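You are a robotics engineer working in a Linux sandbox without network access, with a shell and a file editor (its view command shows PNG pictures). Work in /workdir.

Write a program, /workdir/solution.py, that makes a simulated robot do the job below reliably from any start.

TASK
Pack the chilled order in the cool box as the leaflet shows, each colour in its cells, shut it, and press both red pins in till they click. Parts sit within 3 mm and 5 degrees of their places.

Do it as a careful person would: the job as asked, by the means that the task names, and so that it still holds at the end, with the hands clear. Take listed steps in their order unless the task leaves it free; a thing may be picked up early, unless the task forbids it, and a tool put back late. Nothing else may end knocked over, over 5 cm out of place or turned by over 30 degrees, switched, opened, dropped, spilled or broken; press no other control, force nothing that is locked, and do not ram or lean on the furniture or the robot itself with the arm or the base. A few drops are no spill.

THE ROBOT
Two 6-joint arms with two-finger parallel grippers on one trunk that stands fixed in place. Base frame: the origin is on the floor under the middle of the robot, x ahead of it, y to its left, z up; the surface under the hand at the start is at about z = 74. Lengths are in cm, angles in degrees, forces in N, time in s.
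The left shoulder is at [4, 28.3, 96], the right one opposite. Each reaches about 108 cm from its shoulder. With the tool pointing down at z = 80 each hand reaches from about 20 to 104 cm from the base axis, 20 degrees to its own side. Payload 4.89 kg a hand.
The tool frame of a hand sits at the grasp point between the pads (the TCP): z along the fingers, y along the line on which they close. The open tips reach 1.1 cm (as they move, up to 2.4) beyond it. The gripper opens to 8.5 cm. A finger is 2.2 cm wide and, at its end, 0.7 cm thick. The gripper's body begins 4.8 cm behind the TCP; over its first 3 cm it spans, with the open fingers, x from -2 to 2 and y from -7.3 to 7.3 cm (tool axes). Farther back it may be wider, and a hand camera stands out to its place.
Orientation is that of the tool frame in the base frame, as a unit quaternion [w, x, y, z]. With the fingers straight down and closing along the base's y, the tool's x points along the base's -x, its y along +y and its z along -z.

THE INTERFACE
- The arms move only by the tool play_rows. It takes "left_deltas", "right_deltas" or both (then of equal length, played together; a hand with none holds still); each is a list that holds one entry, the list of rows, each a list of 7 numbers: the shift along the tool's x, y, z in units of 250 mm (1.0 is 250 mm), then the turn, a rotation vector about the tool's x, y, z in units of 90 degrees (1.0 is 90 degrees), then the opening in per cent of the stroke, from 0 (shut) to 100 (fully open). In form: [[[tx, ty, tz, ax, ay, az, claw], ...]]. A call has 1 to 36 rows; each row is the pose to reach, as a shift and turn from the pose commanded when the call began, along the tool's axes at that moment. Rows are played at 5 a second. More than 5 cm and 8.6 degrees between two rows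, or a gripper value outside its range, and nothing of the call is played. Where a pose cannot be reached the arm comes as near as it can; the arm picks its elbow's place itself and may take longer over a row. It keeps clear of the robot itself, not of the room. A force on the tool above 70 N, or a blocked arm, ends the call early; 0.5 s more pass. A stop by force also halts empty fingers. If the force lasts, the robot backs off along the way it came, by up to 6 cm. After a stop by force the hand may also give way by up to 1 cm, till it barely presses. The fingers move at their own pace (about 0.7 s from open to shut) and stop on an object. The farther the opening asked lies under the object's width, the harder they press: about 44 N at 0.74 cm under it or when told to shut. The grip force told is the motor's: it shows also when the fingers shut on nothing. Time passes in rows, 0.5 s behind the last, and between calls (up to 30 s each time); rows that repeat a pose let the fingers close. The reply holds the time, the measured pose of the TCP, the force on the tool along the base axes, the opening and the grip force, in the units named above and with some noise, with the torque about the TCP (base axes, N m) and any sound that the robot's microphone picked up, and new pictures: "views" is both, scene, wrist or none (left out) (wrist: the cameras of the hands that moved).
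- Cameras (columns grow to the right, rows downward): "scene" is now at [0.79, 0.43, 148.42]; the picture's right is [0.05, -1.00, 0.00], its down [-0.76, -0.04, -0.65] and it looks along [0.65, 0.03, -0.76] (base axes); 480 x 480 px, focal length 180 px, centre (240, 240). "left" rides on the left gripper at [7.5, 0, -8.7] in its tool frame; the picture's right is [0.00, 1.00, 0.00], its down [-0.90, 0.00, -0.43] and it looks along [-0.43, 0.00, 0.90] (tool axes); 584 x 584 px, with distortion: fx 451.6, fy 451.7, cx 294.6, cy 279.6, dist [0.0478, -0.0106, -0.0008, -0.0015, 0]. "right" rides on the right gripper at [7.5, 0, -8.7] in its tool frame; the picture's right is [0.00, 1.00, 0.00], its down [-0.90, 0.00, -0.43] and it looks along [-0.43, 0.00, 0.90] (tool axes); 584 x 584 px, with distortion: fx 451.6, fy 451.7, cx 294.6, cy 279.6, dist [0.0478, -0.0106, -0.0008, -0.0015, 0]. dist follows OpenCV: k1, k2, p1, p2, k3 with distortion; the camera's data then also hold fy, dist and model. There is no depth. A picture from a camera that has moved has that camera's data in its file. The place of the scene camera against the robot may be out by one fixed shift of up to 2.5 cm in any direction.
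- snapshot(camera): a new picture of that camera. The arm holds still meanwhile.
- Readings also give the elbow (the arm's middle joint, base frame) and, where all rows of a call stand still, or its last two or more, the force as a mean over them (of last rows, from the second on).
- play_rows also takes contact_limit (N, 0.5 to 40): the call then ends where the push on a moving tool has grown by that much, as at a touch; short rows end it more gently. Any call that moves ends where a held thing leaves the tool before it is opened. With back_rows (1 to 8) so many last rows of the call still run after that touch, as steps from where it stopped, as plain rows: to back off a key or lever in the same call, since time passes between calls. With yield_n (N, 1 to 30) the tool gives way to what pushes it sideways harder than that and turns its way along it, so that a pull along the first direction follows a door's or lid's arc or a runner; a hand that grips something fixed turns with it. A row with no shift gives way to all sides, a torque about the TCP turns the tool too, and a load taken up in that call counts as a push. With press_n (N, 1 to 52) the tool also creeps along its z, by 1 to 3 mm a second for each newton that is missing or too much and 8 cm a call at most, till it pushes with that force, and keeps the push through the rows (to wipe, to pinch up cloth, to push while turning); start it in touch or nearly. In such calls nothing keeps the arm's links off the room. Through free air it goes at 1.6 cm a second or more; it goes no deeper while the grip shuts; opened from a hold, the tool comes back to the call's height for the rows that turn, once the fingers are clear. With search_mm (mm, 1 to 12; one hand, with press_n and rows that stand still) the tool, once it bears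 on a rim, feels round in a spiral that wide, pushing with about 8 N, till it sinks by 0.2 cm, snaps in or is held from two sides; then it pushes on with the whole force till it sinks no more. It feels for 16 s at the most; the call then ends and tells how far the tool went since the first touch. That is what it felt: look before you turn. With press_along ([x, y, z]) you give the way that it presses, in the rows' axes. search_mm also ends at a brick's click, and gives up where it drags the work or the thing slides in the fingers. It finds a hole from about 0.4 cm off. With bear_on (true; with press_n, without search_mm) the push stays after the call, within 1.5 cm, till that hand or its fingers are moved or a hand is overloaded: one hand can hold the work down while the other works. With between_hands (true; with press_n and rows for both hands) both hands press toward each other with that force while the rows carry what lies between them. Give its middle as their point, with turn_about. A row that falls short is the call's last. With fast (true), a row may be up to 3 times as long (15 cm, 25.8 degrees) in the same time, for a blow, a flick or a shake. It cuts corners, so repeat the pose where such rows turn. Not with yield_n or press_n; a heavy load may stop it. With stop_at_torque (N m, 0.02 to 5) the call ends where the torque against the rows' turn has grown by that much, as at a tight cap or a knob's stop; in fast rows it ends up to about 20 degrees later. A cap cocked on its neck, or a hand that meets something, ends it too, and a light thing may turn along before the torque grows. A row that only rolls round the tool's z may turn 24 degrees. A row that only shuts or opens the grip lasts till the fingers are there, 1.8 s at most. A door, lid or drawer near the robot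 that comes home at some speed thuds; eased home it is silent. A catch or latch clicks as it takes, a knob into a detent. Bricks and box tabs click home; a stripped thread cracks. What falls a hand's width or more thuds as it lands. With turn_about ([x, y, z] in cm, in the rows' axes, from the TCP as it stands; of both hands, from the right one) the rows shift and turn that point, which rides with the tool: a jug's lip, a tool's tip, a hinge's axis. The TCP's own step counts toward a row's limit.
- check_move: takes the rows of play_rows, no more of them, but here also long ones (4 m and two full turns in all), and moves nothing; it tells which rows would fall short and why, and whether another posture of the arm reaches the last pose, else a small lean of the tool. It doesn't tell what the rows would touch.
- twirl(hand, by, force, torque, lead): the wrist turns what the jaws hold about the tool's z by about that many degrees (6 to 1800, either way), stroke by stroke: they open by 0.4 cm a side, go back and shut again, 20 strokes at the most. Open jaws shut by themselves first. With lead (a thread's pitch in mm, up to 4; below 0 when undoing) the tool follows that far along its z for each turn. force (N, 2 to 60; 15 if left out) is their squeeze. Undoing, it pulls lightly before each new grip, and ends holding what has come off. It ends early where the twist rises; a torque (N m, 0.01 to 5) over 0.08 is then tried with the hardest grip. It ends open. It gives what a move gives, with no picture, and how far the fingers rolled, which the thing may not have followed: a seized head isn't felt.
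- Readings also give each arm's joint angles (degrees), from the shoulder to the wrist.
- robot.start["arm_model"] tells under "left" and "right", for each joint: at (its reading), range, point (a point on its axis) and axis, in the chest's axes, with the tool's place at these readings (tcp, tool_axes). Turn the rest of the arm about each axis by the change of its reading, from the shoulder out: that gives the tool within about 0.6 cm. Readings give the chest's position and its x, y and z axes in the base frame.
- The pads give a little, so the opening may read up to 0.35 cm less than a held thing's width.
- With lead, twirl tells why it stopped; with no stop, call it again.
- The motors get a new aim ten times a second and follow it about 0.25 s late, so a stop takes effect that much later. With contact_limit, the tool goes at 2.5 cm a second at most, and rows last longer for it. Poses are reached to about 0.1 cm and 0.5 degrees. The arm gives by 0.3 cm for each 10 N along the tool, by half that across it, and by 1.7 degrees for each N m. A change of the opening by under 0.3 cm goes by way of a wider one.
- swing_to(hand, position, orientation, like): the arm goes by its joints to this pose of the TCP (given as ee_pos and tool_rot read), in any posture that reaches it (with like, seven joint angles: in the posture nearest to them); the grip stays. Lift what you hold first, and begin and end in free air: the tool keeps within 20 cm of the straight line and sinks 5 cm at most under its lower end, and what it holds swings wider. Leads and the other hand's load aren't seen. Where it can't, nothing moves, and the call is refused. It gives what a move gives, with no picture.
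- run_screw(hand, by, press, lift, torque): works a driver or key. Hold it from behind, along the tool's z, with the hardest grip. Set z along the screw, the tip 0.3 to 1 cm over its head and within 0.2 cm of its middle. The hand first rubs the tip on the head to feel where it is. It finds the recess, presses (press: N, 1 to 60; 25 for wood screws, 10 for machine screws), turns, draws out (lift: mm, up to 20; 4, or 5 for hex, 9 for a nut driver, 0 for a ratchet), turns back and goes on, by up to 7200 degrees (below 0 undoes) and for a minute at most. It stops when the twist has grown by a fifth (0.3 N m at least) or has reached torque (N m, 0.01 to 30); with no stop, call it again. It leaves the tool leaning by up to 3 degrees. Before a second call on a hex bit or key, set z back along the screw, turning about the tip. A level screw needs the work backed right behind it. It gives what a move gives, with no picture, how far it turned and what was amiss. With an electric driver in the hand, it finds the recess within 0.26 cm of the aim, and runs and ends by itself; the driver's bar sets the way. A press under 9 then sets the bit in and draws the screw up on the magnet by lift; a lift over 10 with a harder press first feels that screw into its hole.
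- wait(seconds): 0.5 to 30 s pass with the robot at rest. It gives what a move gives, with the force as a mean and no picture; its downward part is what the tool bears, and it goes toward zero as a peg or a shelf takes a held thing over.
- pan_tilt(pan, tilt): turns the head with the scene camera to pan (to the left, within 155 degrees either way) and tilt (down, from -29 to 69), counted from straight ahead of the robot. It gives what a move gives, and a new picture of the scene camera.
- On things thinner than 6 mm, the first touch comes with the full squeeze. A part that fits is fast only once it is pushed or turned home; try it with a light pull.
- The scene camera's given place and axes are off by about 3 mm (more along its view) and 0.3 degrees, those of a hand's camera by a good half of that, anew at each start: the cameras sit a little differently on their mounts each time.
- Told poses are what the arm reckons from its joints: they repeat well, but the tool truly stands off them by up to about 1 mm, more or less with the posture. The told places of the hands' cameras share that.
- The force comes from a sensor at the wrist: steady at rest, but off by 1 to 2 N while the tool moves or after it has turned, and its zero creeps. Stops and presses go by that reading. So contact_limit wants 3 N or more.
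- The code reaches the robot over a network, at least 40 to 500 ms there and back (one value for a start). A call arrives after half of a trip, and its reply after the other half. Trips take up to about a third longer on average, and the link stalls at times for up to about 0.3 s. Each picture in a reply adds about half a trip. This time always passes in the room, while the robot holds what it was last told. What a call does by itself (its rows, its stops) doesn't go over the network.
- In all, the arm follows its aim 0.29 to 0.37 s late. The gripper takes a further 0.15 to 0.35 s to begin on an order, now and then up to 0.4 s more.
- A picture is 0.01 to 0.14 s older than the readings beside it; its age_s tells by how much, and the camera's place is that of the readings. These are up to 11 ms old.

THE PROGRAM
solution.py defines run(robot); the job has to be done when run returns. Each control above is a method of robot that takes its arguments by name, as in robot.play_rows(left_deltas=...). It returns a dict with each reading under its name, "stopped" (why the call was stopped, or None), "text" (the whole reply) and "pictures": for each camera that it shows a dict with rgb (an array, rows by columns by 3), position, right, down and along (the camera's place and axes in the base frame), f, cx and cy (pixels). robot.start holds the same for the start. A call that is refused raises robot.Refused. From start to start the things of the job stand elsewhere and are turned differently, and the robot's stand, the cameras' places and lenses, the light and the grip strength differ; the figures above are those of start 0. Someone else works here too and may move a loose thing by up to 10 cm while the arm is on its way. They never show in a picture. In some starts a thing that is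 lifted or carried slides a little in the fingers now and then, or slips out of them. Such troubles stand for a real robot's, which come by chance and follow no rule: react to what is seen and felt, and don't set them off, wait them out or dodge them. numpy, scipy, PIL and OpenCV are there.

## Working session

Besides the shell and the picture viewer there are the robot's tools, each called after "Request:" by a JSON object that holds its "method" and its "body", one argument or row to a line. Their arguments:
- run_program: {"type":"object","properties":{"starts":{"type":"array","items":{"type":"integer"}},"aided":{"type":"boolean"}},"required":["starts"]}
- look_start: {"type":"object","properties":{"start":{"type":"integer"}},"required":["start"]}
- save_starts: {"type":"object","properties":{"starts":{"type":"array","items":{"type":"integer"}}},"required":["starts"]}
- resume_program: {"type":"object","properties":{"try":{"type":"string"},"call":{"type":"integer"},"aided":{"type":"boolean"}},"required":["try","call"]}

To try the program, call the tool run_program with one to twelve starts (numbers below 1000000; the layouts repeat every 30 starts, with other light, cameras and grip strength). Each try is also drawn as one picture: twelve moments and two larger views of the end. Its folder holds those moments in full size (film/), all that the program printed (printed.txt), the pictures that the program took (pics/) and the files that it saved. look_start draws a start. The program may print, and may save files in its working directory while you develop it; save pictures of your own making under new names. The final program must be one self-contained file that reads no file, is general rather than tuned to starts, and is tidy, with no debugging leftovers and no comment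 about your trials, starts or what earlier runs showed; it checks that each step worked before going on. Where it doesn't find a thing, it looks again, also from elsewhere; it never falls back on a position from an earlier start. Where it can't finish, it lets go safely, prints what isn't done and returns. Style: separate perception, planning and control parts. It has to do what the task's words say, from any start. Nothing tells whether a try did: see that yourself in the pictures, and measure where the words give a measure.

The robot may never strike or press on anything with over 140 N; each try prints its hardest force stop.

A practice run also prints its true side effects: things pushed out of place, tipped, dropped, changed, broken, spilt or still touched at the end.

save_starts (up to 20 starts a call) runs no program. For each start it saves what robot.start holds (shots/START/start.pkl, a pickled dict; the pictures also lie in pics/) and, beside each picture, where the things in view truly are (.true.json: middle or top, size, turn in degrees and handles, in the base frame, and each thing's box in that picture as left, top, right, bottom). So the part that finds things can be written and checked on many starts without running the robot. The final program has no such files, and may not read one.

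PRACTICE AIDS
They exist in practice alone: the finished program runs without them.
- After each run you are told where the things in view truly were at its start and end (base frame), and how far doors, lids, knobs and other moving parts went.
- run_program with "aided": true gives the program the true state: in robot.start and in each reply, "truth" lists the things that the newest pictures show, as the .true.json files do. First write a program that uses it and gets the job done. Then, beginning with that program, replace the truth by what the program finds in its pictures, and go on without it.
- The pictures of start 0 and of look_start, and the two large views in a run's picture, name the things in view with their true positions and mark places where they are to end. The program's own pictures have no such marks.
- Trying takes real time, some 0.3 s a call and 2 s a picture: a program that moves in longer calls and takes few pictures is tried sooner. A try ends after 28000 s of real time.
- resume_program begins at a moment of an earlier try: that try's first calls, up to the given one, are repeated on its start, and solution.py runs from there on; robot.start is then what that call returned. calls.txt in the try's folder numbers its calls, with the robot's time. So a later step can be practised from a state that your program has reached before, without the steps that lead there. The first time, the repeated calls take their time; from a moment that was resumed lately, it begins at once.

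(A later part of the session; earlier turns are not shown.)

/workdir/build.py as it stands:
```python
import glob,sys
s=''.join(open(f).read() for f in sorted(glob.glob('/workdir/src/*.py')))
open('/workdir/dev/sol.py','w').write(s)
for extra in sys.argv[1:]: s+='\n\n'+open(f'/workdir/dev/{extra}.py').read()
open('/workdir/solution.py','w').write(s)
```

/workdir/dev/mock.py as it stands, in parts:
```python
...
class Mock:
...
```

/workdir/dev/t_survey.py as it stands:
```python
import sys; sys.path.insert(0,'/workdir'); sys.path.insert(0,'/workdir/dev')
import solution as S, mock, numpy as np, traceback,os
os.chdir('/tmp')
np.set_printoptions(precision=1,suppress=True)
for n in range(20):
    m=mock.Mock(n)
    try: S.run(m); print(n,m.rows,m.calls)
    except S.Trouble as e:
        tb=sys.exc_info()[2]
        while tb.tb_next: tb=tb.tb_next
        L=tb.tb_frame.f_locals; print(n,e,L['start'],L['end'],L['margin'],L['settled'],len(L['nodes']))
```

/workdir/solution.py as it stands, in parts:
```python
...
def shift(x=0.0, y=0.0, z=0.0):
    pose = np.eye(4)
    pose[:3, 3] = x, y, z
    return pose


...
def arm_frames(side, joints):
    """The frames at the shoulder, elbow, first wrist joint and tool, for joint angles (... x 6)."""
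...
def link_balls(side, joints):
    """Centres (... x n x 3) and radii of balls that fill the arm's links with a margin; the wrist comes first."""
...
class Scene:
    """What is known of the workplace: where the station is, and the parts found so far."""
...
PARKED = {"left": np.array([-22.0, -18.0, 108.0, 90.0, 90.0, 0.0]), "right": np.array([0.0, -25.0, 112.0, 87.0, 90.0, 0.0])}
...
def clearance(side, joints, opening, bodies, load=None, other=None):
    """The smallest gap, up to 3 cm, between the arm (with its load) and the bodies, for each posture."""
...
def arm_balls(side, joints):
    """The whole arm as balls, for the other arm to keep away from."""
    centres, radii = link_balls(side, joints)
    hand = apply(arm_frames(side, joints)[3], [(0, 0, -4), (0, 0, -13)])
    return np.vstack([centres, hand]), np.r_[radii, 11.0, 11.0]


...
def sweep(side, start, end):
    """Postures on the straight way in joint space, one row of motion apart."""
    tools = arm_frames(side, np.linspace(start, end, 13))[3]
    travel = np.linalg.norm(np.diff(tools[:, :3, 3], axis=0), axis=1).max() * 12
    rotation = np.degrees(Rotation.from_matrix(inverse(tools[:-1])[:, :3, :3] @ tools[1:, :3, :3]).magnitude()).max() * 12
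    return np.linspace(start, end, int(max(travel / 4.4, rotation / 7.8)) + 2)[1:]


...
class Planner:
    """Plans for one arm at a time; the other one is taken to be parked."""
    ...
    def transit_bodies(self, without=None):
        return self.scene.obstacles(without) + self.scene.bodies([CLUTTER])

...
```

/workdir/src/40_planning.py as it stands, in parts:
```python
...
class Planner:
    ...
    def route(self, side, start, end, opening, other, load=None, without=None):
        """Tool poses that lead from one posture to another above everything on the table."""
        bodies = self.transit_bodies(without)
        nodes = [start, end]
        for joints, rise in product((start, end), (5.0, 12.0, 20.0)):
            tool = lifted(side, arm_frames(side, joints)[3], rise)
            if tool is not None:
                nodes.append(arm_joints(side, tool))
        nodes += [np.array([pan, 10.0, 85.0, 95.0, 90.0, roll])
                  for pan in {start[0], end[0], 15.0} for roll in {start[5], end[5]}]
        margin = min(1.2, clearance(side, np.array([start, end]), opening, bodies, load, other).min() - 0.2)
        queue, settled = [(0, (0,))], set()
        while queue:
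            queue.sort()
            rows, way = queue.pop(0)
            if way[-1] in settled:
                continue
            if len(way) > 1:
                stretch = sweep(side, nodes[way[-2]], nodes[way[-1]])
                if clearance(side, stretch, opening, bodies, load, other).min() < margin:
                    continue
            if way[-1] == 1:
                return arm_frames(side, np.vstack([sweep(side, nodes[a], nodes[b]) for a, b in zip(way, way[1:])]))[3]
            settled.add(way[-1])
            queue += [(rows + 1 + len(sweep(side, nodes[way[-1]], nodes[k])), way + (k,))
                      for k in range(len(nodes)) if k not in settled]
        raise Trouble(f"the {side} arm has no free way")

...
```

```bash
cd /workdir && python3 - <<'EOF'
import sys; sys.path.insert(0,'/workdir'); sys.path.insert(0,'/workdir/dev')
import solution as S, mock, numpy as np
np.set_printoptions(precision=1,suppress=True)
for n in range(20):
    m=mock.Mock(n); print(n,np.array(m.start['left_ee_pos']),np.array(m.start['right_ee_pos']),np.delete(m.start['left_joint angles'],2),np.delete(m.start['right_joint angles'],2),np.array(m.start['chest position']))
for s in S.SIDES: print(S.arm_frames(s,S.PARKED[s])[3][:3,3])
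EOF
```

```text
0 [ 51.6  21.8 108.4] [ 67.2 -37.4 107.7] [ 8.3 -0.9 99.6 98.7 90.   8.3] [-8.3 15.  82.5 97.6 90.1 -8.4] [ 0. -0. 96.]
1 [ 54.5  13.  111.7] [ 57.3 -37.9 107.2] [17.1  7.8 85.4 93.2 90.  17.2] [-10.4   1.4  99.  100.5  90.1 -10.4] [ 0.  0. 96.]
2 [ 56.    1.9 103.2] [ 59.7 -45.  107.6] [ 26.7  19.9  82.8 102.7  90.   26.7] [-17.7   4.6  95.1  99.7  89.9 -17.6] [-0. -0. 96.]
3 [ 58.7  31.1 110.9] [ 51.7 -21.5 104.2] [-2.6  4.1 90.7 94.9 90.1 -2.7] [  8.6   0.6 104.2 104.8  90.    8.7] [ 0.  0. 96.]
4 [ 53.9  15.2 105.6] [ 48.8 -35.  104.1] [ 15.1   6.7  95.7 102.4  90.   15.2] [ -8.7  -9.2 113.4 104.2  90.   -8.7] [-0. -0. 96.]
5 [ 63.8  43.6 103.8] [ 54.5 -13.4 105. ] [-15.   11.2  93.1 104.4  90.  -15. ] [ 16.8   8.7  94.2 103.   90.   16.8] [-0. -0. 96.]
6 [ 61.8  15.9 102.6] [ 56.5 -29.1 103.6] [ 12.5  16.6  88.  104.6  90.   12.4] [ -0.6   3.6 102.2 105.8  90.   -0.6] [ 0.  0. 96.]
7 [ 57.9  20.  104.4] [ 51.6 -21.9 111.6] [  9.2   9.1  94.8 103.9  90.    9.3] [ 8.2 -1.5 95.4 93.9 90.   8.2] [-0. -0. 96.]
8 [ 60.6  29.1 105.6] [ 58.5 -29.7 110. ] [ -0.5   8.3  93.9 102.3  89.9  -0.4] [-1.2  4.3 91.8 96.2 90.  -1.2] [ 0. -0. 96.]
9 [ 56.9  30.1 101.7] [ 52.2 -20.3 109.6] [ -1.8   4.6 103.9 108.4  89.9  -1.9] [10.   0.4 96.5 96.9 90.1  9.9] [-0. -0. 96.]
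10 [ 52.8  18.8 104. ] [ 63.3 -39.1 112.3] [ 11.5   3.6 101.5 105.   90.   11.4] [-10.6   8.9  83.3  92.2  90.  -10.6] [ 0. -0. 96.]
11 [ 59.5   7.9 102. ] [ 60.2 -43.5 111.1] [ 20.3  19.3  85.3 104.7  90.   20.3] [-16.    4.7  89.8  94.5  90.  -15.9] [ 0.  0. 96.]
12 [ 58.3  24.  102.1] [ 53.4 -17.1 108.3] [  5.    8.5  98.9 107.4  90.    5. ] [13.3  4.2 94.4 98.6 90.  13.3] [-0. -0. 96.]
13 [ 54.3  14.  105.2] [ 45.8 -38.  101.8] [ 16.2   8.1  94.7 102.9  90.   16.3] [-13.9 -13.5 120.4 106.9  90.  -13.9] [-0. -0. 96.]
14 [ 52.5  19.8 112.2] [ 63.6 -32.7 109.3] [10.5  0.8 92.3 93.1 90.  10.5] [-4.1 10.6 85.7 96.3 90.  -4.1] [-0. -0. 96.]
15 [ 55.   10.5 107.4] [ 52.5 -31.1 103. ] [19.4 10.8 88.2 99.  89.9 19.4] [ -3.1  -2.4 109.1 106.8  89.9  -3.2] [-0. -0. 96.]
16 [ 64.5  28.8 105.8] [ 58.6 -25.2 104.2] [ -0.2  13.6  87.1 100.6  90.   -0.2] [  3.6   7.6  96.7 104.3  90.    3.6] [ 0. -0. 96.]
17 [ 55.1  10.7 106.3] [ 62.2 -45.2 104.4] [ 19.2  11.   89.6 100.6  90.   19.3] [-17.    9.   95.  104.   90.  -17.1] [-0. -0. 96.]
18 [ 59.4  22.2 102.4] [ 69.7 -33.6 102.5] [  6.8  10.6  95.9 106.5  90.    6.8] [ -4.6  20.2  83.4 103.6  90.   -4.6] [-0. -0. 96.]
19 [ 52.5  19.7 106.4] [ 55.5 -34.1 112.6] [ 10.6   2.   99.7 101.6  90.   10.7] [-6.5 -1.2 93.6 92.5 90.  -6.4] [-0.  0. 96.]
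[ 44.5  43.1 112.2]
[ 37.2 -28.6 112.4]
```

```bash
cd /workdir && python3 - <<'EOF'
import sys; sys.path.insert(0,'/workdir'); sys.path.insert(0,'/workdir/dev')
import solution as S, mock, numpy as np
np.set_printoptions(precision=1,suppress=True,linewidth=150)
m=mock.Mock(11)
t=[x for x in m.start['truth'] if 'brown' in x['name']][0]['centre']
sc=S.Scene(S.shift(t[0]+14,t[1]-8.5,0)); P=S.Planner(sc); print(sc.station[:2,3])
a=np.array([-16.,4.7,89.8,94.5,90.,-15.9]); b=S.PARKED['right']
st=S.sweep('right',a,b)
for i,bd in enumerate(P.transit_bodies()):
    g=S.clearance('right',st,8.5,[bd])
    if g.min()<2.9: print(i,bd.shape.low,bd.shape.high,g)
print(S.clearance('right',st,8.5,[],None,S.arm_balls('left',np.delete(m.start['left_joint angles'],2))))
print(S.link_balls('right',st)[0][:,:,2].max(1))
EOF
```

```text
[69.3 -3. ]
19 [-10. -70. 144.] [ 60. 150. 200.] [0.  0.2 3.  3.  3.  3.  3. ]
[3. 3. 3. 3. 3. 3. 3.]
[139.  139.6 140.  140.2 140.1 139.9 139.4]
```

```bash
cd /workdir && sed -i 's|product((start, end), (5.0, 12.0, 20.0))|product((start, end), (-4.0, 5.0, 12.0, 20.0))|' src/40_planning.py && python3 build.py survey && python3 dev/t_survey.py | grep -v wall | tr '\n' ';'
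```

```text
0 321 28;1 323 28;2 315 28;3 320 28;4 314 28;5 320 28;6 322 28;7 317 28;8 319 28;9 324 28;10 320 28;11 315 28;12 316 28;13 318 28;14 318 28;15 315 28;16 320 28;17 320 28;18 319 28;19 323 28;
```

Request:
{"method": "run_program", "body": {
  "starts": [0,1,2,3,4,5,6,7,8,9,10,11],
  "aided": true
}}

```text
start 0: the program ran to its end; ended at 90 s after 28 calls; force stops 0; side effects: none; picture: runs/006_start0/film.png
truly, at the start (base frame, cm): cool box lid middle [55.7, 37.1, 78.8], turned 180.0 degrees; ice block middle [47.8, 5.6, 78.5], turned 44.0 degrees; ice block middle [45.3, -5.6, 76.8], turned -81.0 degrees; ice block middle [91.9, -28.7, 75.0], turned -105.0 degrees; ice block middle [45.8, -14.4, 78.5], turned 177.0 degrees; brown grid strip middle [60.3, 20.5, 77.7], turned -90.0 degrees; yellow grid strip middle [60.3, 4.0, 77.7], turned -90.0 degrees; brown grid strip middle [55.3, 20.5, 77.7], turned -90.0 degrees; yellow grid strip middle [55.3, 4.0, 77.7], turned -90.0 degrees; carrot juice bottle middle [79.6, -12.1, 79.6], turned 158.0 degrees; kale juice bottle middle [72.0, -8.7, 79.6], turned 138.0 degrees; carrot juice bottle middle [52.2, -10.0, 79.6], turned -76.0 degrees; beet juice bottle middle [63.8, -19.7, 79.6], turned 174.0 degrees; temperature logger middle [55.8, -39.7, 75.7], turned -180.0 degrees; beet juice bottle middle [51.8, -21.3, 79.6], turned 39.0 degrees; carrot juice bottle middle [75.1, -19.7, 79.6], turned -175.0 degrees
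truly, at the end (base frame, cm): cool box lid middle [55.7, 37.1, 78.8], turned 180.0 degrees; ice block middle [47.8, 5.6, 78.5], turned 44.0 degrees; ice block middle [45.3, -5.6, 76.8], turned -81.0 degrees; ice block middle [91.9, -28.7, 75.0], turned -105.0 degrees; ice block middle [45.8, -14.4, 78.5], turned 177.0 degrees; brown grid strip middle [60.3, 20.5, 77.7], turned -90.0 degrees; yellow grid strip middle [60.3, 4.0, 77.7], turned -90.0 degrees; brown grid strip middle [55.3, 20.5, 77.7], turned -90.0 degrees; yellow grid strip middle [55.3, 4.0, 77.7], turned -90.0 degrees; carrot juice bottle middle [79.6, -12.1, 79.6], turned 158.0 degrees; kale juice bottle middle [72.0, -8.7, 79.6], turned 138.0 degrees; carrot juice bottle middle [52.2, -10.0, 79.6], turned -76.0 degrees; beet juice bottle middle [63.8, -19.7, 79.6], turned 174.0 degrees; temperature logger middle [55.8, -39.7, 75.7], turned -180.0 degrees; beet juice bottle middle [51.8, -21.3, 79.6], turned 39.0 degrees; carrot juice bottle middle [75.1, -19.7, 79.6], turned -175.0 degrees
wall 107 cpu 2 start 76206

start 1: the program ran to its end; ended at 97 s after 28 calls; force stops 0; side effects: none; picture: runs/006_start1/film.png
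truly, at the start (base frame, cm): cool box lid middle [73.7, 32.3, 78.8], turned -179.0 degrees; ice block middle [67.4, -16.6, 79.7], turned -16.0 degrees; ice block middle [72.3, -40.0, 78.5], turned -68.0 degrees; ice block middle [92.2, -45.3, 75.0], turned -166.0 degrees; ice block middle [61.8, -32.1, 79.7], turned -90.0 degrees; brown grid strip middle [65.3, 15.5, 77.7], turned -90.0 degrees; yellow grid strip middle [65.3, -1.0, 77.7], turned -90.0 degrees; brown grid strip middle [60.3, 15.5, 77.7], turned -90.0 degrees; yellow grid strip middle [60.3, -1.0, 77.7], turned -90.0 degrees; carrot juice bottle middle [53.5, -8.9, 78.4], turned 106.0 degrees; kale juice bottle middle [79.1, -33.6, 79.6], turned -62.0 degrees; carrot juice bottle middle [71.4, -23.7, 79.6], turned -90.0 degrees; beet juice bottle middle [92.8, -37.1, 78.4], turned 18.0 degrees; temperature logger middle [49.8, -31.5, 75.7], turned -91.0 degrees; beet juice bottle middle [54.2, -21.7, 78.4], turned 93.0 degrees; carrot juice bottle middle [98.0, -28.1, 75.8], turned 92.0 degrees
truly, at the end (base frame, cm): cool box lid middle [73.7, 32.3, 78.8], turned -179.0 degrees; ice block middle [67.4, -16.6, 79.7], turned -16.0 degrees; ice block middle [72.3, -40.0, 78.5], turned -68.0 degrees; ice block middle [92.2, -45.3, 75.0], turned -166.0 degrees; ice block middle [61.8, -32.1, 79.7], turned -90.0 degrees; brown grid strip middle [65.3, 15.5, 77.7], turned -90.0 degrees; yellow grid strip middle [65.3, -1.0, 77.7], turned -90.0 degrees; brown grid strip middle [60.3, 15.5, 77.7], turned -90.0 degrees; yellow grid strip middle [60.3, -1.0, 77.7], turned -90.0 degrees; carrot juice bottle middle [53.5, -8.9, 78.4], turned 106.0 degrees; kale juice bottle middle [79.1, -33.6, 79.6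], turned -62.0 degrees; carrot juice bottle middle [71.4, -23.7, 79.6], turned -90.0 degrees; beet juice bottle middle [92.8, -37.1, 78.4], turned 18.0 degrees; temperature logger middle [49.8, -31.5, 75.7], turned -91.0 degrees; beet juice bottle middle [54.2, -21.7, 78.4], turned 93.0 degrees; carrot juice bottle middle [98.0, -28.1, 75.8], turned 92.0 degrees
wall 106 cpu 2 start 76107

start 2: the program ran to its end; ended at 96 s after 28 calls; force stops 0; side effects: none; picture: runs/006_start2/film.png
truly, at the start (base frame, cm): cool box lid middle [53.0, 27.3, 78.8], turned -12.0 degrees; ice block middle [37.9, -14.1, 75.0], turned 16.0 degrees; ice block middle [84.1, -29.2, 78.5], turned -80.0 degrees; ice block middle [87.1, -44.9, 75.0], turned -5.0 degrees; ice block middle [49.4, -46.8, 79.7], turned 19.0 degrees; brown grid strip middle [55.3, 5.5, 77.7], turned -90.0 degrees; yellow grid strip middle [55.3, -11.0, 77.7], turned -90.0 degrees; brown grid strip middle [50.3, 5.5, 77.7], turned -90.0 degrees; yellow grid strip middle [50.3, -11.0, 77.7], turned -90.0 degrees; carrot juice bottle middle [46.5, -10.1, 79.6], turned -154.0 degrees; kale juice bottle middle [76.5, -24.6, 79.6], turned -14.0 degrees; carrot juice bottle middle [75.7, -40.8, 79.6], turned -98.0 degrees; beet juice bottle middle [68.7, -43.5, 79.6], turned -109.0 degrees; temperature logger middle [55.2, -39.3, 79.5], turned -17.0 degrees; beet juice bottle middle [41.8, -29.1, 78.4], turned -40.0 degrees; carrot juice bottle middle [75.8, -33.7, 79.6], turned -90.0 degrees
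truly, at the end (base frame, cm): cool box lid middle [53.0, 27.3, 78.8], turned -12.0 degrees; ice block middle [37.9, -14.1, 75.0], turned 16.0 degrees; ice block middle [84.1, -29.2, 78.5], turned -80.0 degrees; ice block middle [87.1, -44.9, 75.0], turned -5.0 degrees; ice block middle [49.4, -46.8, 79.7], turned 19.0 degrees; brown grid strip middle [55.3, 5.5, 77.7], turned -90.0 degrees; yellow grid strip middle [55.3, -11.0, 77.7], turned -90.0 degrees; brown grid strip middle [50.3, 5.5, 77.7], turned -90.0 degrees; yellow grid strip middle [50.3, -11.0, 77.7], turned -90.0 degrees; carrot juice bottle middle [46.5, -10.1, 79.6], turned -154.0 degrees; kale juice bottle middle [76.5, -24.6, 79.6], turned -14.0 degrees; carrot juice bottle middle [75.7, -40.8, 79.6], turned -98.0 degrees; beet juice bottle middle [68.7, -43.5, 79.6], turned -109.0 degrees; temperature logger middle [55.2, -39.3, 79.5], turned -17.0 degrees; beet juice bottle middle [41.8, -29.1, 78.4], turned -40.0 degrees; carrot juice bottle middle [75.8, -33.7, 79.6], turned -90.0 degrees
wall 109 cpu 2 start 76202

start 3: the program ran to its end; ended at 99 s after 28 calls; force stops 0; side effects: none; picture: runs/006_start3/film.png
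truly, at the start (base frame, cm): cool box lid middle [76.3, 41.7, 78.8], turned 179.0 degrees; ice block middle [57.2, -23.0, 78.5], turned 134.0 degrees; ice block middle [85.2, -38.2, 76.8], turned -170.0 degrees; ice block middle [66.0, -37.1, 78.5], turned 53.0 degrees; ice block middle [69.4, -30.2, 79.7], turned 159.0 degrees; brown grid strip middle [70.3, 20.5, 77.7], turned -90.0 degrees; yellow grid strip middle [70.3, 4.0, 77.7], turned -90.0 degrees; brown grid strip middle [65.3, 20.5, 77.7], turned -90.0 degrees; yellow grid strip middle [65.3, 4.0, 77.7], turned -90.0 degrees; carrot juice bottle middle [98.6, -24.2, 78.4], turned -113.0 degrees; kale juice bottle middle [54.1, -8.9, 75.8], turned 90.0 degrees; carrot juice bottle middle [91.5, -17.8, 79.6], turned -159.0 degrees; beet juice bottle middle [72.6, -5.7, 79.6], turned 83.0 degrees; temperature logger middle [78.9, -36.1, 78.3], turned 60.0 degrees; beet juice bottle middle [93.3, -30.7, 79.6], turned 162.0 degrees; carrot juice bottle middle [77.7, -30.5, 79.6], turned 0.0 degrees
truly, at the end (base frame, cm): cool box lid middle [76.3, 41.7, 78.8], turned 179.0 degrees; ice block middle [57.2, -23.0, 78.5], turned 134.0 degrees; ice block middle [85.2, -38.2, 76.8], turned -170.0 degrees; ice block middle [66.0, -37.1, 78.5], turned 53.0 degrees; ice block middle [69.4, -30.2, 79.7], turned 159.0 degrees; brown grid strip middle [70.3, 20.5, 77.7], turned -90.0 degrees; yellow grid strip middle [70.3, 4.0, 77.7], turned -90.0 degrees; brown grid strip middle [65.3, 20.5, 77.7], turned -90.0 degrees; yellow grid strip middle [65.3, 4.0, 77.7], turned -90.0 degrees; carrot juice bottle middle [98.6, -24.2, 78.4], turned -113.0 degrees; kale juice bottle middle [54.1, -8.9, 75.8], turned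 90.0 degrees; carrot juice bottle middle [91.5, -17.8, 79.6], turned -159.0 degrees; beet juice bottle middle [72.6, -5.7, 79.6], turned 83.0 degrees; temperature logger middle [78.9, -36.1, 78.3], turned 60.0 degrees; beet juice bottle middle [93.3, -30.7, 79.6], turned 162.0 degrees; carrot juice bottle middle [77.7, -30.5, 79.6], turned 0.0 degrees
wall 110 cpu 2 start 76107

start 4: the program ran to its end; ended at 89 s after 28 calls; force stops 0; side effects: none; picture: runs/006_start4/film.png
truly, at the start (base frame, cm): cool box lid middle [63.8, 38.9, 78.8], turned -28.0 degrees; ice block middle [66.8, -22.1, 79.7], turned -178.0 degrees; ice block middle [40.8, -20.8, 75.0], turned -40.0 degrees; ice block middle [48.4, -46.1, 78.5], turned 37.0 degrees; ice block middle [75.7, -37.0, 79.7], turned -137.0 degrees; brown grid strip middle [55.3, 10.5, 77.7], turned -90.0 degrees; yellow grid strip middle [55.3, -6.0, 77.7], turned -90.0 degrees; brown grid strip middle [50.3, 10.5, 77.7], turned -90.0 degrees; yellow grid strip middle [50.3, -6.0, 77.7], turned -90.0 degrees; carrot juice bottle middle [63.1, -37.5, 79.6], turned -174.0 degrees; kale juice bottle middle [61.0, -31.3, 79.6], turned 20.0 degrees; carrot juice bottle middle [46.5, -38.3, 79.6], turned -12.0 degrees; beet juice bottle middle [39.4, -30.2, 75.8], turned -88.0 degrees; temperature logger middle [84.1, -30.2, 78.3], turned 168.0 degrees; beet juice bottle middle [58.5, -22.8, 79.6], turned 117.0 degrees; carrot juice bottle middle [83.4, -38.4, 78.4], turned 13.0 degrees
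truly, at the end (base frame, cm): cool box lid middle [63.8, 38.9, 78.8], turned -28.0 degrees; ice block middle [66.8, -22.1, 79.7], turned -178.0 degrees; ice block middle [40.8, -20.8, 75.0], turned -40.0 degrees; ice block middle [48.4, -46.1, 78.5], turned 37.0 degrees; ice block middle [75.7, -37.0, 79.7], turned -137.0 degrees; brown grid strip middle [55.3, 10.5, 77.7], turned -90.0 degrees; yellow grid strip middle [55.3, -6.0, 77.7], turned -90.0 degrees; brown grid strip middle [50.3, 10.5, 77.7], turned -90.0 degrees; yellow grid strip middle [50.3, -6.0, 77.7], turned -90.0 degrees; carrot juice bottle middle [63.1, -37.5, 79.6], turned -174.0 degrees; kale juice bottle middle [61.0, -31.3, 79.6], turned 20.0 degrees; carrot juice bottle middle [46.5, -38.3, 79.6], turned -12.0 degrees; beet juice bottle middle [39.4, -30.2, 75.8], turned -88.0 degrees; temperature logger middle [84.1, -30.2, 78.3], turned 168.0 degrees; beet juice bottle middle [58.5, -22.8, 79.6], turned 117.0 degrees; carrot juice bottle middle [83.4, -38.4, 78.4], turned 13.0 degrees
wall 97 cpu 2 start 76105

start 5: the program ran to its end; ended at 86 s after 28 calls; force stops 0; side effects: none; picture: runs/006_start5/film.png
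truly, at the start (base frame, cm): cool box lid middle [69.4, 49.2, 78.8], turned 98.0 degrees; ice block middle [78.1, -13.5, 79.7], turned -74.0 degrees; ice block middle [70.0, -12.3, 79.7], turned 81.0 degrees; ice block middle [42.6, -4.1, 76.8], turned 99.0 degrees; ice block middle [43.4, 1.4, 76.8], turned -93.0 degrees; brown grid strip middle [60.3, 20.5, 77.7], turned -90.0 degrees; yellow grid strip middle [60.3, 4.0, 77.7], turned -90.0 degrees; brown grid strip middle [55.3, 20.5, 77.7], turned -90.0 degrees; yellow grid strip middle [55.3, 4.0, 77.7], turned -90.0 degrees; carrot juice bottle middle [53.5, -31.6, 79.6], turned -52.0 degrees; kale juice bottle middle [72.0, -36.1, 78.4], turned 179.0 degrees; carrot juice bottle middle [60.8, -19.9, 79.6], turned -18.0 degrees; beet juice bottle middle [70.3, -23.5, 79.6], turned -96.0 degrees; temperature logger middle [47.7, -13.1, 78.3], turned -180.0 degrees; beet juice bottle middle [83.2, -31.7, 79.6], turned -175.0 degrees; carrot juice bottle middle [84.1, -19.4, 79.6], turned -115.0 degrees
truly, at the end (base frame, cm): cool box lid middle [69.4, 49.2, 78.8], turned 98.0 degrees; ice block middle [78.1, -13.5, 79.7], turned -74.0 degrees; ice block middle [70.0, -12.3, 79.7], turned 81.0 degrees; ice block middle [42.6, -4.1, 76.8], turned 99.0 degrees; ice block middle [43.4, 1.4, 76.8], turned -93.0 degrees; brown grid strip middle [60.3, 20.5, 77.7], turned -90.0 degrees; yellow grid strip middle [60.3, 4.0, 77.7], turned -90.0 degrees; brown grid strip middle [55.3, 20.5, 77.7], turned -90.0 degrees; yellow grid strip middle [55.3, 4.0, 77.7], turned -90.0 degrees; carrot juice bottle middle [53.5, -31.6, 79.6], turned -52.0 degrees; kale juice bottle middle [72.0, -36.1, 78.4], turned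 179.0 degrees; carrot juice bottle middle [60.8, -19.9, 79.6], turned -18.0 degrees; beet juice bottle middle [70.3, -23.5, 79.6], turned -96.0 degrees; temperature logger middle [47.7, -13.1, 78.3], turned -180.0 degrees; beet juice bottle middle [83.2, -31.7, 79.6], turned -175.0 degrees; carrot juice bottle middle [84.1, -19.4, 79.6], turned -115.0 degrees
wall 100 cpu 2 start 76106

start 6: the program ran to its end; ended at 101 s after 28 calls; force stops 0; side effects: none; picture: runs/006_start6/film.png
truly, at the start (base frame, cm): cool box lid middle [73.8, 34.5, 78.8], turned 0.0 degrees; ice block middle [47.9, -11.1, 76.8], turned -89.0 degrees; ice block middle [48.8, 14.8, 75.0], turned -171.0 degrees; ice block middle [65.1, -43.4, 75.0], turned 27.0 degrees; ice block middle [78.7, -34.1, 79.7], turned -178.0 degrees; brown grid strip middle [65.3, 15.5, 77.7], turned -90.0 degrees; yellow grid strip middle [65.3, -1.0, 77.7], turned -90.0 degrees; brown grid strip middle [60.3, 15.5, 77.7], turned -90.0 degrees; yellow grid strip middle [60.3, -1.0, 77.7], turned -90.0 degrees; carrot juice bottle middle [52.0, -22.9, 78.4], turned 99.0 degrees; kale juice bottle middle [92.8, -21.8, 78.4], turned 35.0 degrees; carrot juice bottle middle [74.8, -41.6, 78.4], turned 45.0 degrees; beet juice bottle middle [84.8, -34.7, 79.6], turned 19.0 degrees; temperature logger middle [92.2, -30.4, 78.3], turned -67.0 degrees; beet juice bottle middle [51.3, -16.2, 78.4], turned -143.0 degrees; carrot juice bottle middle [72.8, -34.3, 79.6], turned -164.0 degrees
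truly, at the end (base frame, cm): cool box lid middle [73.8, 34.5, 78.8], turned 0.0 degrees; ice block middle [47.9, -11.1, 76.8], turned -89.0 degrees; ice block middle [48.8, 14.8, 75.0], turned -171.0 degrees; ice block middle [65.1, -43.4, 75.0], turned 27.0 degrees; ice block middle [78.7, -34.1, 79.7], turned -178.0 degrees; brown grid strip middle [65.3, 15.5, 77.7], turned -90.0 degrees; yellow grid strip middle [65.3, -1.0, 77.7], turned -90.0 degrees; brown grid strip middle [60.3, 15.5, 77.7], turned -90.0 degrees; yellow grid strip middle [60.3, -1.0, 77.7], turned -90.0 degrees; carrot juice bottle middle [52.0, -22.9, 78.4], turned 99.0 degrees; kale juice bottle middle [92.8, -21.8, 78.4], turned 35.0 degrees; carrot juice bottle middle [74.8, -41.6, 78.4], turned 45.0 degrees; beet juice bottle middle [84.8, -34.7, 79.6], turned 19.0 degrees; temperature logger middle [92.2, -30.4, 78.3], turned -67.0 degrees; beet juice bottle middle [51.3, -16.2, 78.4], turned -143.0 degrees; carrot juice bottle middle [72.8, -34.3, 79.6], turned -164.0 degrees
wall 115 cpu 2 start 76204

start 7: the program ran to its end; ended at 86 s after 28 calls; force stops 0; side effects: none; picture: runs/006_start7/film.png
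truly, at the start (base frame, cm): cool box lid middle [59.0, 43.6, 78.8], turned -158.0 degrees; ice block middle [41.0, -1.2, 75.0], turned -180.0 degrees; ice block middle [40.0, 17.3, 75.0], turned 23.0 degrees; ice block middle [41.3, -8.1, 78.5], turned 113.0 degrees; ice block middle [57.0, -5.8, 79.7], turned -89.0 degrees; brown grid strip middle [55.3, 20.5, 77.7], turned -90.0 degrees; yellow grid strip middle [55.3, 4.0, 77.7], turned -90.0 degrees; brown grid strip middle [50.3, 20.5, 77.7], turned -90.0 degrees; yellow grid strip middle [50.3, 4.0, 77.7], turned -90.0 degrees; carrot juice bottle middle [38.9, -21.5, 75.8], turned -87.0 degrees; kale juice bottle middle [82.8, -15.3, 78.4], turned -14.0 degrees; carrot juice bottle middle [73.0, -36.4, 78.4], turned 9.0 degrees; beet juice bottle middle [51.4, -30.7, 79.6], turned -62.0 degrees; temperature logger middle [73.1, -20.4, 79.5], turned 42.0 degrees; beet juice bottle middle [76.9, -14.2, 79.6], turned -83.0 degrees; carrot juice bottle middle [60.9, -34.5, 78.4], turned -15.0 degrees
truly, at the end (base frame, cm): cool box lid middle [59.0, 43.6, 78.8], turned -158.0 degrees; ice block middle [41.0, -1.2, 75.0], turned -180.0 degrees; ice block middle [40.0, 17.3, 75.0], turned 23.0 degrees; ice block middle [41.3, -8.1, 78.5], turned 113.0 degrees; ice block middle [57.0, -5.8, 79.7], turned -89.0 degrees; brown grid strip middle [55.3, 20.5, 77.7], turned -90.0 degrees; yellow grid strip middle [55.3, 4.0, 77.7], turned -90.0 degrees; brown grid strip middle [50.3, 20.5, 77.7], turned -90.0 degrees; yellow grid strip middle [50.3, 4.0, 77.7], turned -90.0 degrees; carrot juice bottle middle [38.9, -21.5, 75.8], turned -87.0 degrees; kale juice bottle middle [82.8, -15.3, 78.4], turned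 -14.0 degrees; carrot juice bottle middle [73.0, -36.4, 78.4], turned 9.0 degrees; beet juice bottle middle [51.4, -30.7, 79.6], turned -62.0 degrees; temperature logger middle [73.1, -20.4, 79.5], turned 42.0 degrees; beet juice bottle middle [76.9, -14.2, 79.6], turned -83.0 degrees; carrot juice bottle middle [60.9, -34.5, 78.4], turned -15.0 degrees
wall 104 cpu 2 start 76158

start 8: the program ran to its end; ended at 98 s after 28 calls; force stops 0; side effects: none; picture: runs/006_start8/film.png
truly, at the start (base frame, cm): cool box lid middle [71.2, 42.4, 78.8], turned 1.0 degrees; ice block middle [53.9, 15.7, 76.8], turned -95.0 degrees; ice block middle [99.2, -16.3, 78.5], turned 173.0 degrees; ice block middle [91.6, -39.8, 75.0], turned -2.0 degrees; ice block middle [72.0, -30.3, 79.7], turned 101.0 degrees; brown grid strip middle [70.3, 20.5, 77.7], turned -90.0 degrees; yellow grid strip middle [70.3, 4.0, 77.7], turned -90.0 degrees; brown grid strip middle [65.3, 20.5, 77.7], turned -90.0 degrees; yellow grid strip middle [65.3, 4.0, 77.7], turned -90.0 degrees; carrot juice bottle middle [84.0, -7.3, 79.6], turned -173.0 degrees; kale juice bottle middle [97.4, -23.5, 78.4], turned 133.0 degrees; carrot juice bottle middle [61.4, -2.5, 79.6], turned 30.0 degrees; beet juice bottle middle [75.0, -9.0, 79.6], turned -64.0 degrees; temperature logger middle [83.4, -38.9, 75.7], turned 180.0 degrees; beet juice bottle middle [82.7, -14.2, 79.6], turned 108.0 degrees; carrot juice bottle middle [84.9, -23.4, 79.6], turned 107.0 degrees
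truly, at the end (base frame, cm): cool box lid middle [71.2, 42.4, 78.8], turned 1.0 degrees; ice block middle [53.9, 15.7, 76.8], turned -95.0 degrees; ice block middle [99.2, -16.3, 78.5], turned 173.0 degrees; ice block middle [91.6, -39.8, 75.0], turned -2.0 degrees; ice block middle [72.0, -30.3, 79.7], turned 101.0 degrees; brown grid strip middle [70.3, 20.5, 77.7], turned -90.0 degrees; yellow grid strip middle [70.3, 4.0, 77.7], turned -90.0 degrees; brown grid strip middle [65.3, 20.5, 77.7], turned -90.0 degrees; yellow grid strip middle [65.3, 4.0, 77.7], turned -90.0 degrees; carrot juice bottle middle [84.0, -7.3, 79.6], turned -173.0 degrees; kale juice bottle middle [97.4, -23.5, 78.4], turned 133.0 degrees; carrot juice bottle middle [61.4, -2.5, 79.6], turned 30.0 degrees; beet juice bottle middle [75.0, -9.0, 79.6], turned -64.0 degrees; temperature logger middle [83.4, -38.9, 75.7], turned 180.0 degrees; beet juice bottle middle [82.7, -14.2, 79.6], turned 108.0 degrees; carrot juice bottle middle [84.9, -23.4, 79.6], turned 107.0 degrees
wall 117 cpu 2 start 76154

start 9: the program ran to its end; ended at 91 s after 28 calls; force stops 0; side effects: none; picture: runs/006_start9/film.png
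truly, at the start (base frame, cm): cool box lid middle [67.3, 43.7, 78.8], turned 22.0 degrees; ice block middle [50.6, 5.2, 75.0], turned 86.0 degrees; ice block middle [78.5, -38.6, 75.0], turned -157.0 degrees; ice block middle [51.3, -2.2, 78.5], turned -118.0 degrees; ice block middle [47.6, -19.7, 75.0], turned 105.0 degrees; brown grid strip middle [65.3, 20.5, 77.7], turned -90.0 degrees; yellow grid strip middle [65.3, 4.0, 77.7], turned -90.0 degrees; brown grid strip middle [60.3, 20.5, 77.7], turned -90.0 degrees; yellow grid strip middle [60.3, 4.0, 77.7], turned -90.0 degrees; carrot juice bottle middle [85.8, -22.1, 79.6], turned -161.0 degrees; kale juice bottle middle [81.4, -8.5, 79.6], turned 95.0 degrees; carrot juice bottle middle [86.2, -29.5, 79.6], turned -53.0 degrees; beet juice bottle middle [98.2, -18.1, 75.8], turned 89.0 degrees; temperature logger middle [57.7, -20.7, 79.5], turned 95.0 degrees; beet juice bottle middle [66.4, -8.6, 79.6], turned -43.0 degrees; carrot juice bottle middle [93.1, -26.4, 78.4], turned 121.0 degrees
truly, at the end (base frame, cm): cool box lid middle [67.3, 43.7, 78.8], turned 22.0 degrees; ice block middle [50.6, 5.2, 75.0], turned 86.0 degrees; ice block middle [78.5, -38.6, 75.0], turned -157.0 degrees; ice block middle [51.3, -2.2, 78.5], turned -118.0 degrees; ice block middle [47.6, -19.7, 75.0], turned 105.0 degrees; brown grid strip middle [65.3, 20.5, 77.7], turned -90.0 degrees; yellow grid strip middle [65.3, 4.0, 77.7], turned -90.0 degrees; brown grid strip middle [60.3, 20.5, 77.7], turned -90.0 degrees; yellow grid strip middle [60.3, 4.0, 77.7], turned -90.0 degrees; carrot juice bottle middle [85.8, -22.1, 79.6], turned -161.0 degrees; kale juice bottle middle [81.4, -8.5, 79.6], turned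 95.0 degrees; carrot juice bottle middle [86.2, -29.5, 79.6], turned -53.0 degrees; beet juice bottle middle [98.2, -18.1, 75.8], turned 89.0 degrees; temperature logger middle [57.7, -20.7, 79.5], turned 95.0 degrees; beet juice bottle middle [66.4, -8.6, 79.6], turned -43.0 degrees; carrot juice bottle middle [93.1, -26.4, 78.4], turned 121.0 degrees
wall 111 cpu 2 start 76156

start 10: the program ran to its end; ended at 89 s after 28 calls; force stops 0; side effects: none; picture: runs/006_start10/film.png
truly, at the start (base frame, cm): cool box lid middle [66.1, 39.2, 78.8], turned -3.0 degrees; ice block middle [48.3, -18.4, 78.5], turned -75.0 degrees; ice block middle [44.6, -14.7, 75.0], turned 171.0 degrees; ice block middle [74.5, -30.4, 79.7], turned 10.0 degrees; ice block middle [55.3, -43.0, 75.0], turned 97.0 degrees; brown grid strip middle [60.3, 15.5, 77.7], turned -90.0 degrees; yellow grid strip middle [60.3, -1.0, 77.7], turned -90.0 degrees; brown grid strip middle [55.3, 15.5, 77.7], turned -90.0 degrees; yellow grid strip middle [55.3, -1.0, 77.7], turned -90.0 degrees; carrot juice bottle middle [79.8, -40.1, 78.4], turned -87.0 degrees; kale juice bottle middle [71.9, -15.6, 79.6], turned 159.0 degrees; carrot juice bottle middle [61.0, -17.5, 79.6], turned 34.0 degrees; beet juice bottle middle [93.2, -23.7, 75.8], turned -86.0 degrees; temperature logger middle [74.7, -23.0, 79.5], turned 107.0 degrees; beet juice bottle middle [81.2, -14.2, 79.6], turned -24.0 degrees; carrot juice bottle middle [84.7, -30.3, 79.6], turned 178.0 degrees
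truly, at the end (base frame, cm): cool box lid middle [66.1, 39.2, 78.8], turned -3.0 degrees; ice block middle [48.3, -18.4, 78.5], turned -75.0 degrees; ice block middle [44.6, -14.7, 75.0], turned 171.0 degrees; ice block middle [74.5, -30.4, 79.7], turned 10.0 degrees; ice block middle [55.3, -43.0, 75.0], turned 97.0 degrees; brown grid strip middle [60.3, 15.5, 77.7], turned -90.0 degrees; yellow grid strip middle [60.3, -1.0, 77.7], turned -90.0 degrees; brown grid strip middle [55.3, 15.5, 77.7], turned -90.0 degrees; yellow grid strip middle [55.3, -1.0, 77.7], turned -90.0 degrees; carrot juice bottle middle [79.8, -40.1, 78.4], turned -87.0 degrees; kale juice bottle middle [71.9, -15.6, 79.6], turned 159.0 degrees; carrot juice bottle middle [61.0, -17.5, 79.6], turned 34.0 degrees; beet juice bottle middle [93.2, -23.7, 75.8], turned -86.0 degrees; temperature logger middle [74.7, -23.0, 79.5], turned 107.0 degrees; beet juice bottle middle [81.2, -14.2, 79.6], turned -24.0 degrees; carrot juice bottle middle [84.7, -30.3, 79.6], turned 178.0 degrees
wall 106 cpu 2 start 76204

start 11: the program ran to its end; ended at 87 s after 28 calls; force stops 0; side effects: none; picture: runs/006_start11/film.png
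truly, at the start (base frame, cm): cool box lid middle [63.9, 30.3, 78.8], turned -100.0 degrees; ice block middle [57.7, -36.3, 79.7], turned 2.0 degrees; ice block middle [40.6, -43.7, 75.0], turned 99.0 degrees; ice block middle [52.4, -49.7, 78.5], turned -83.0 degrees; ice block middle [43.1, -11.5, 78.5], turned 108.0 degrees; brown grid strip middle [55.3, 5.5, 77.7], turned -90.0 degrees; yellow grid strip middle [55.3, -11.0, 77.7], turned -90.0 degrees; brown grid strip middle [50.3, 5.5, 77.7], turned -90.0 degrees; yellow grid strip middle [50.3, -11.0, 77.7], turned -90.0 degrees; carrot juice bottle middle [67.8, -38.5, 79.6], turned 2.0 degrees; kale juice bottle middle [71.5, -24.5, 79.6], turned 63.0 degrees; carrot juice bottle middle [62.7, -31.1, 79.6], turned -104.0 degrees; beet juice bottle middle [75.8, -36.4, 79.6], turned -74.0 degrees; temperature logger middle [42.2, -22.8, 78.3], turned 167.0 degrees; beet juice bottle middle [63.9, -52.0, 78.4], turned -116.0 degrees; carrot juice bottle middle [78.5, -48.9, 78.4], turned 47.0 degrees
truly, at the end (base frame, cm): cool box lid middle [63.9, 30.3, 78.8], turned -100.0 degrees; ice block middle [57.7, -36.3, 79.7], turned 2.0 degrees; ice block middle [40.6, -43.7, 75.0], turned 99.0 degrees; ice block middle [52.4, -49.7, 78.5], turned -83.0 degrees; ice block middle [43.1, -11.5, 78.5], turned 108.0 degrees; brown grid strip middle [55.3, 5.5, 77.7], turned -90.0 degrees; yellow grid strip middle [55.3, -11.0, 77.7], turned -90.0 degrees; brown grid strip middle [50.3, 5.5, 77.7], turned -90.0 degrees; yellow grid strip middle [50.3, -11.0, 77.7], turned -90.0 degrees; carrot juice bottle middle [67.8, -38.5, 79.6], turned 2.0 degrees; kale juice bottle middle [71.5, -24.5, 79.6], turned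 63.0 degrees; carrot juice bottle middle [62.7, -31.1, 79.6], turned -104.0 degrees; beet juice bottle middle [75.8, -36.4, 79.6], turned -74.0 degrees; temperature logger middle [42.2, -22.8, 78.3], turned 167.0 degrees; beet juice bottle middle [63.9, -52.0, 78.4], turned -116.0 degrees; carrot juice bottle middle [78.5, -48.9, 78.4], turned 47.0 degrees
wall 105 cpu 2 start 76156
```

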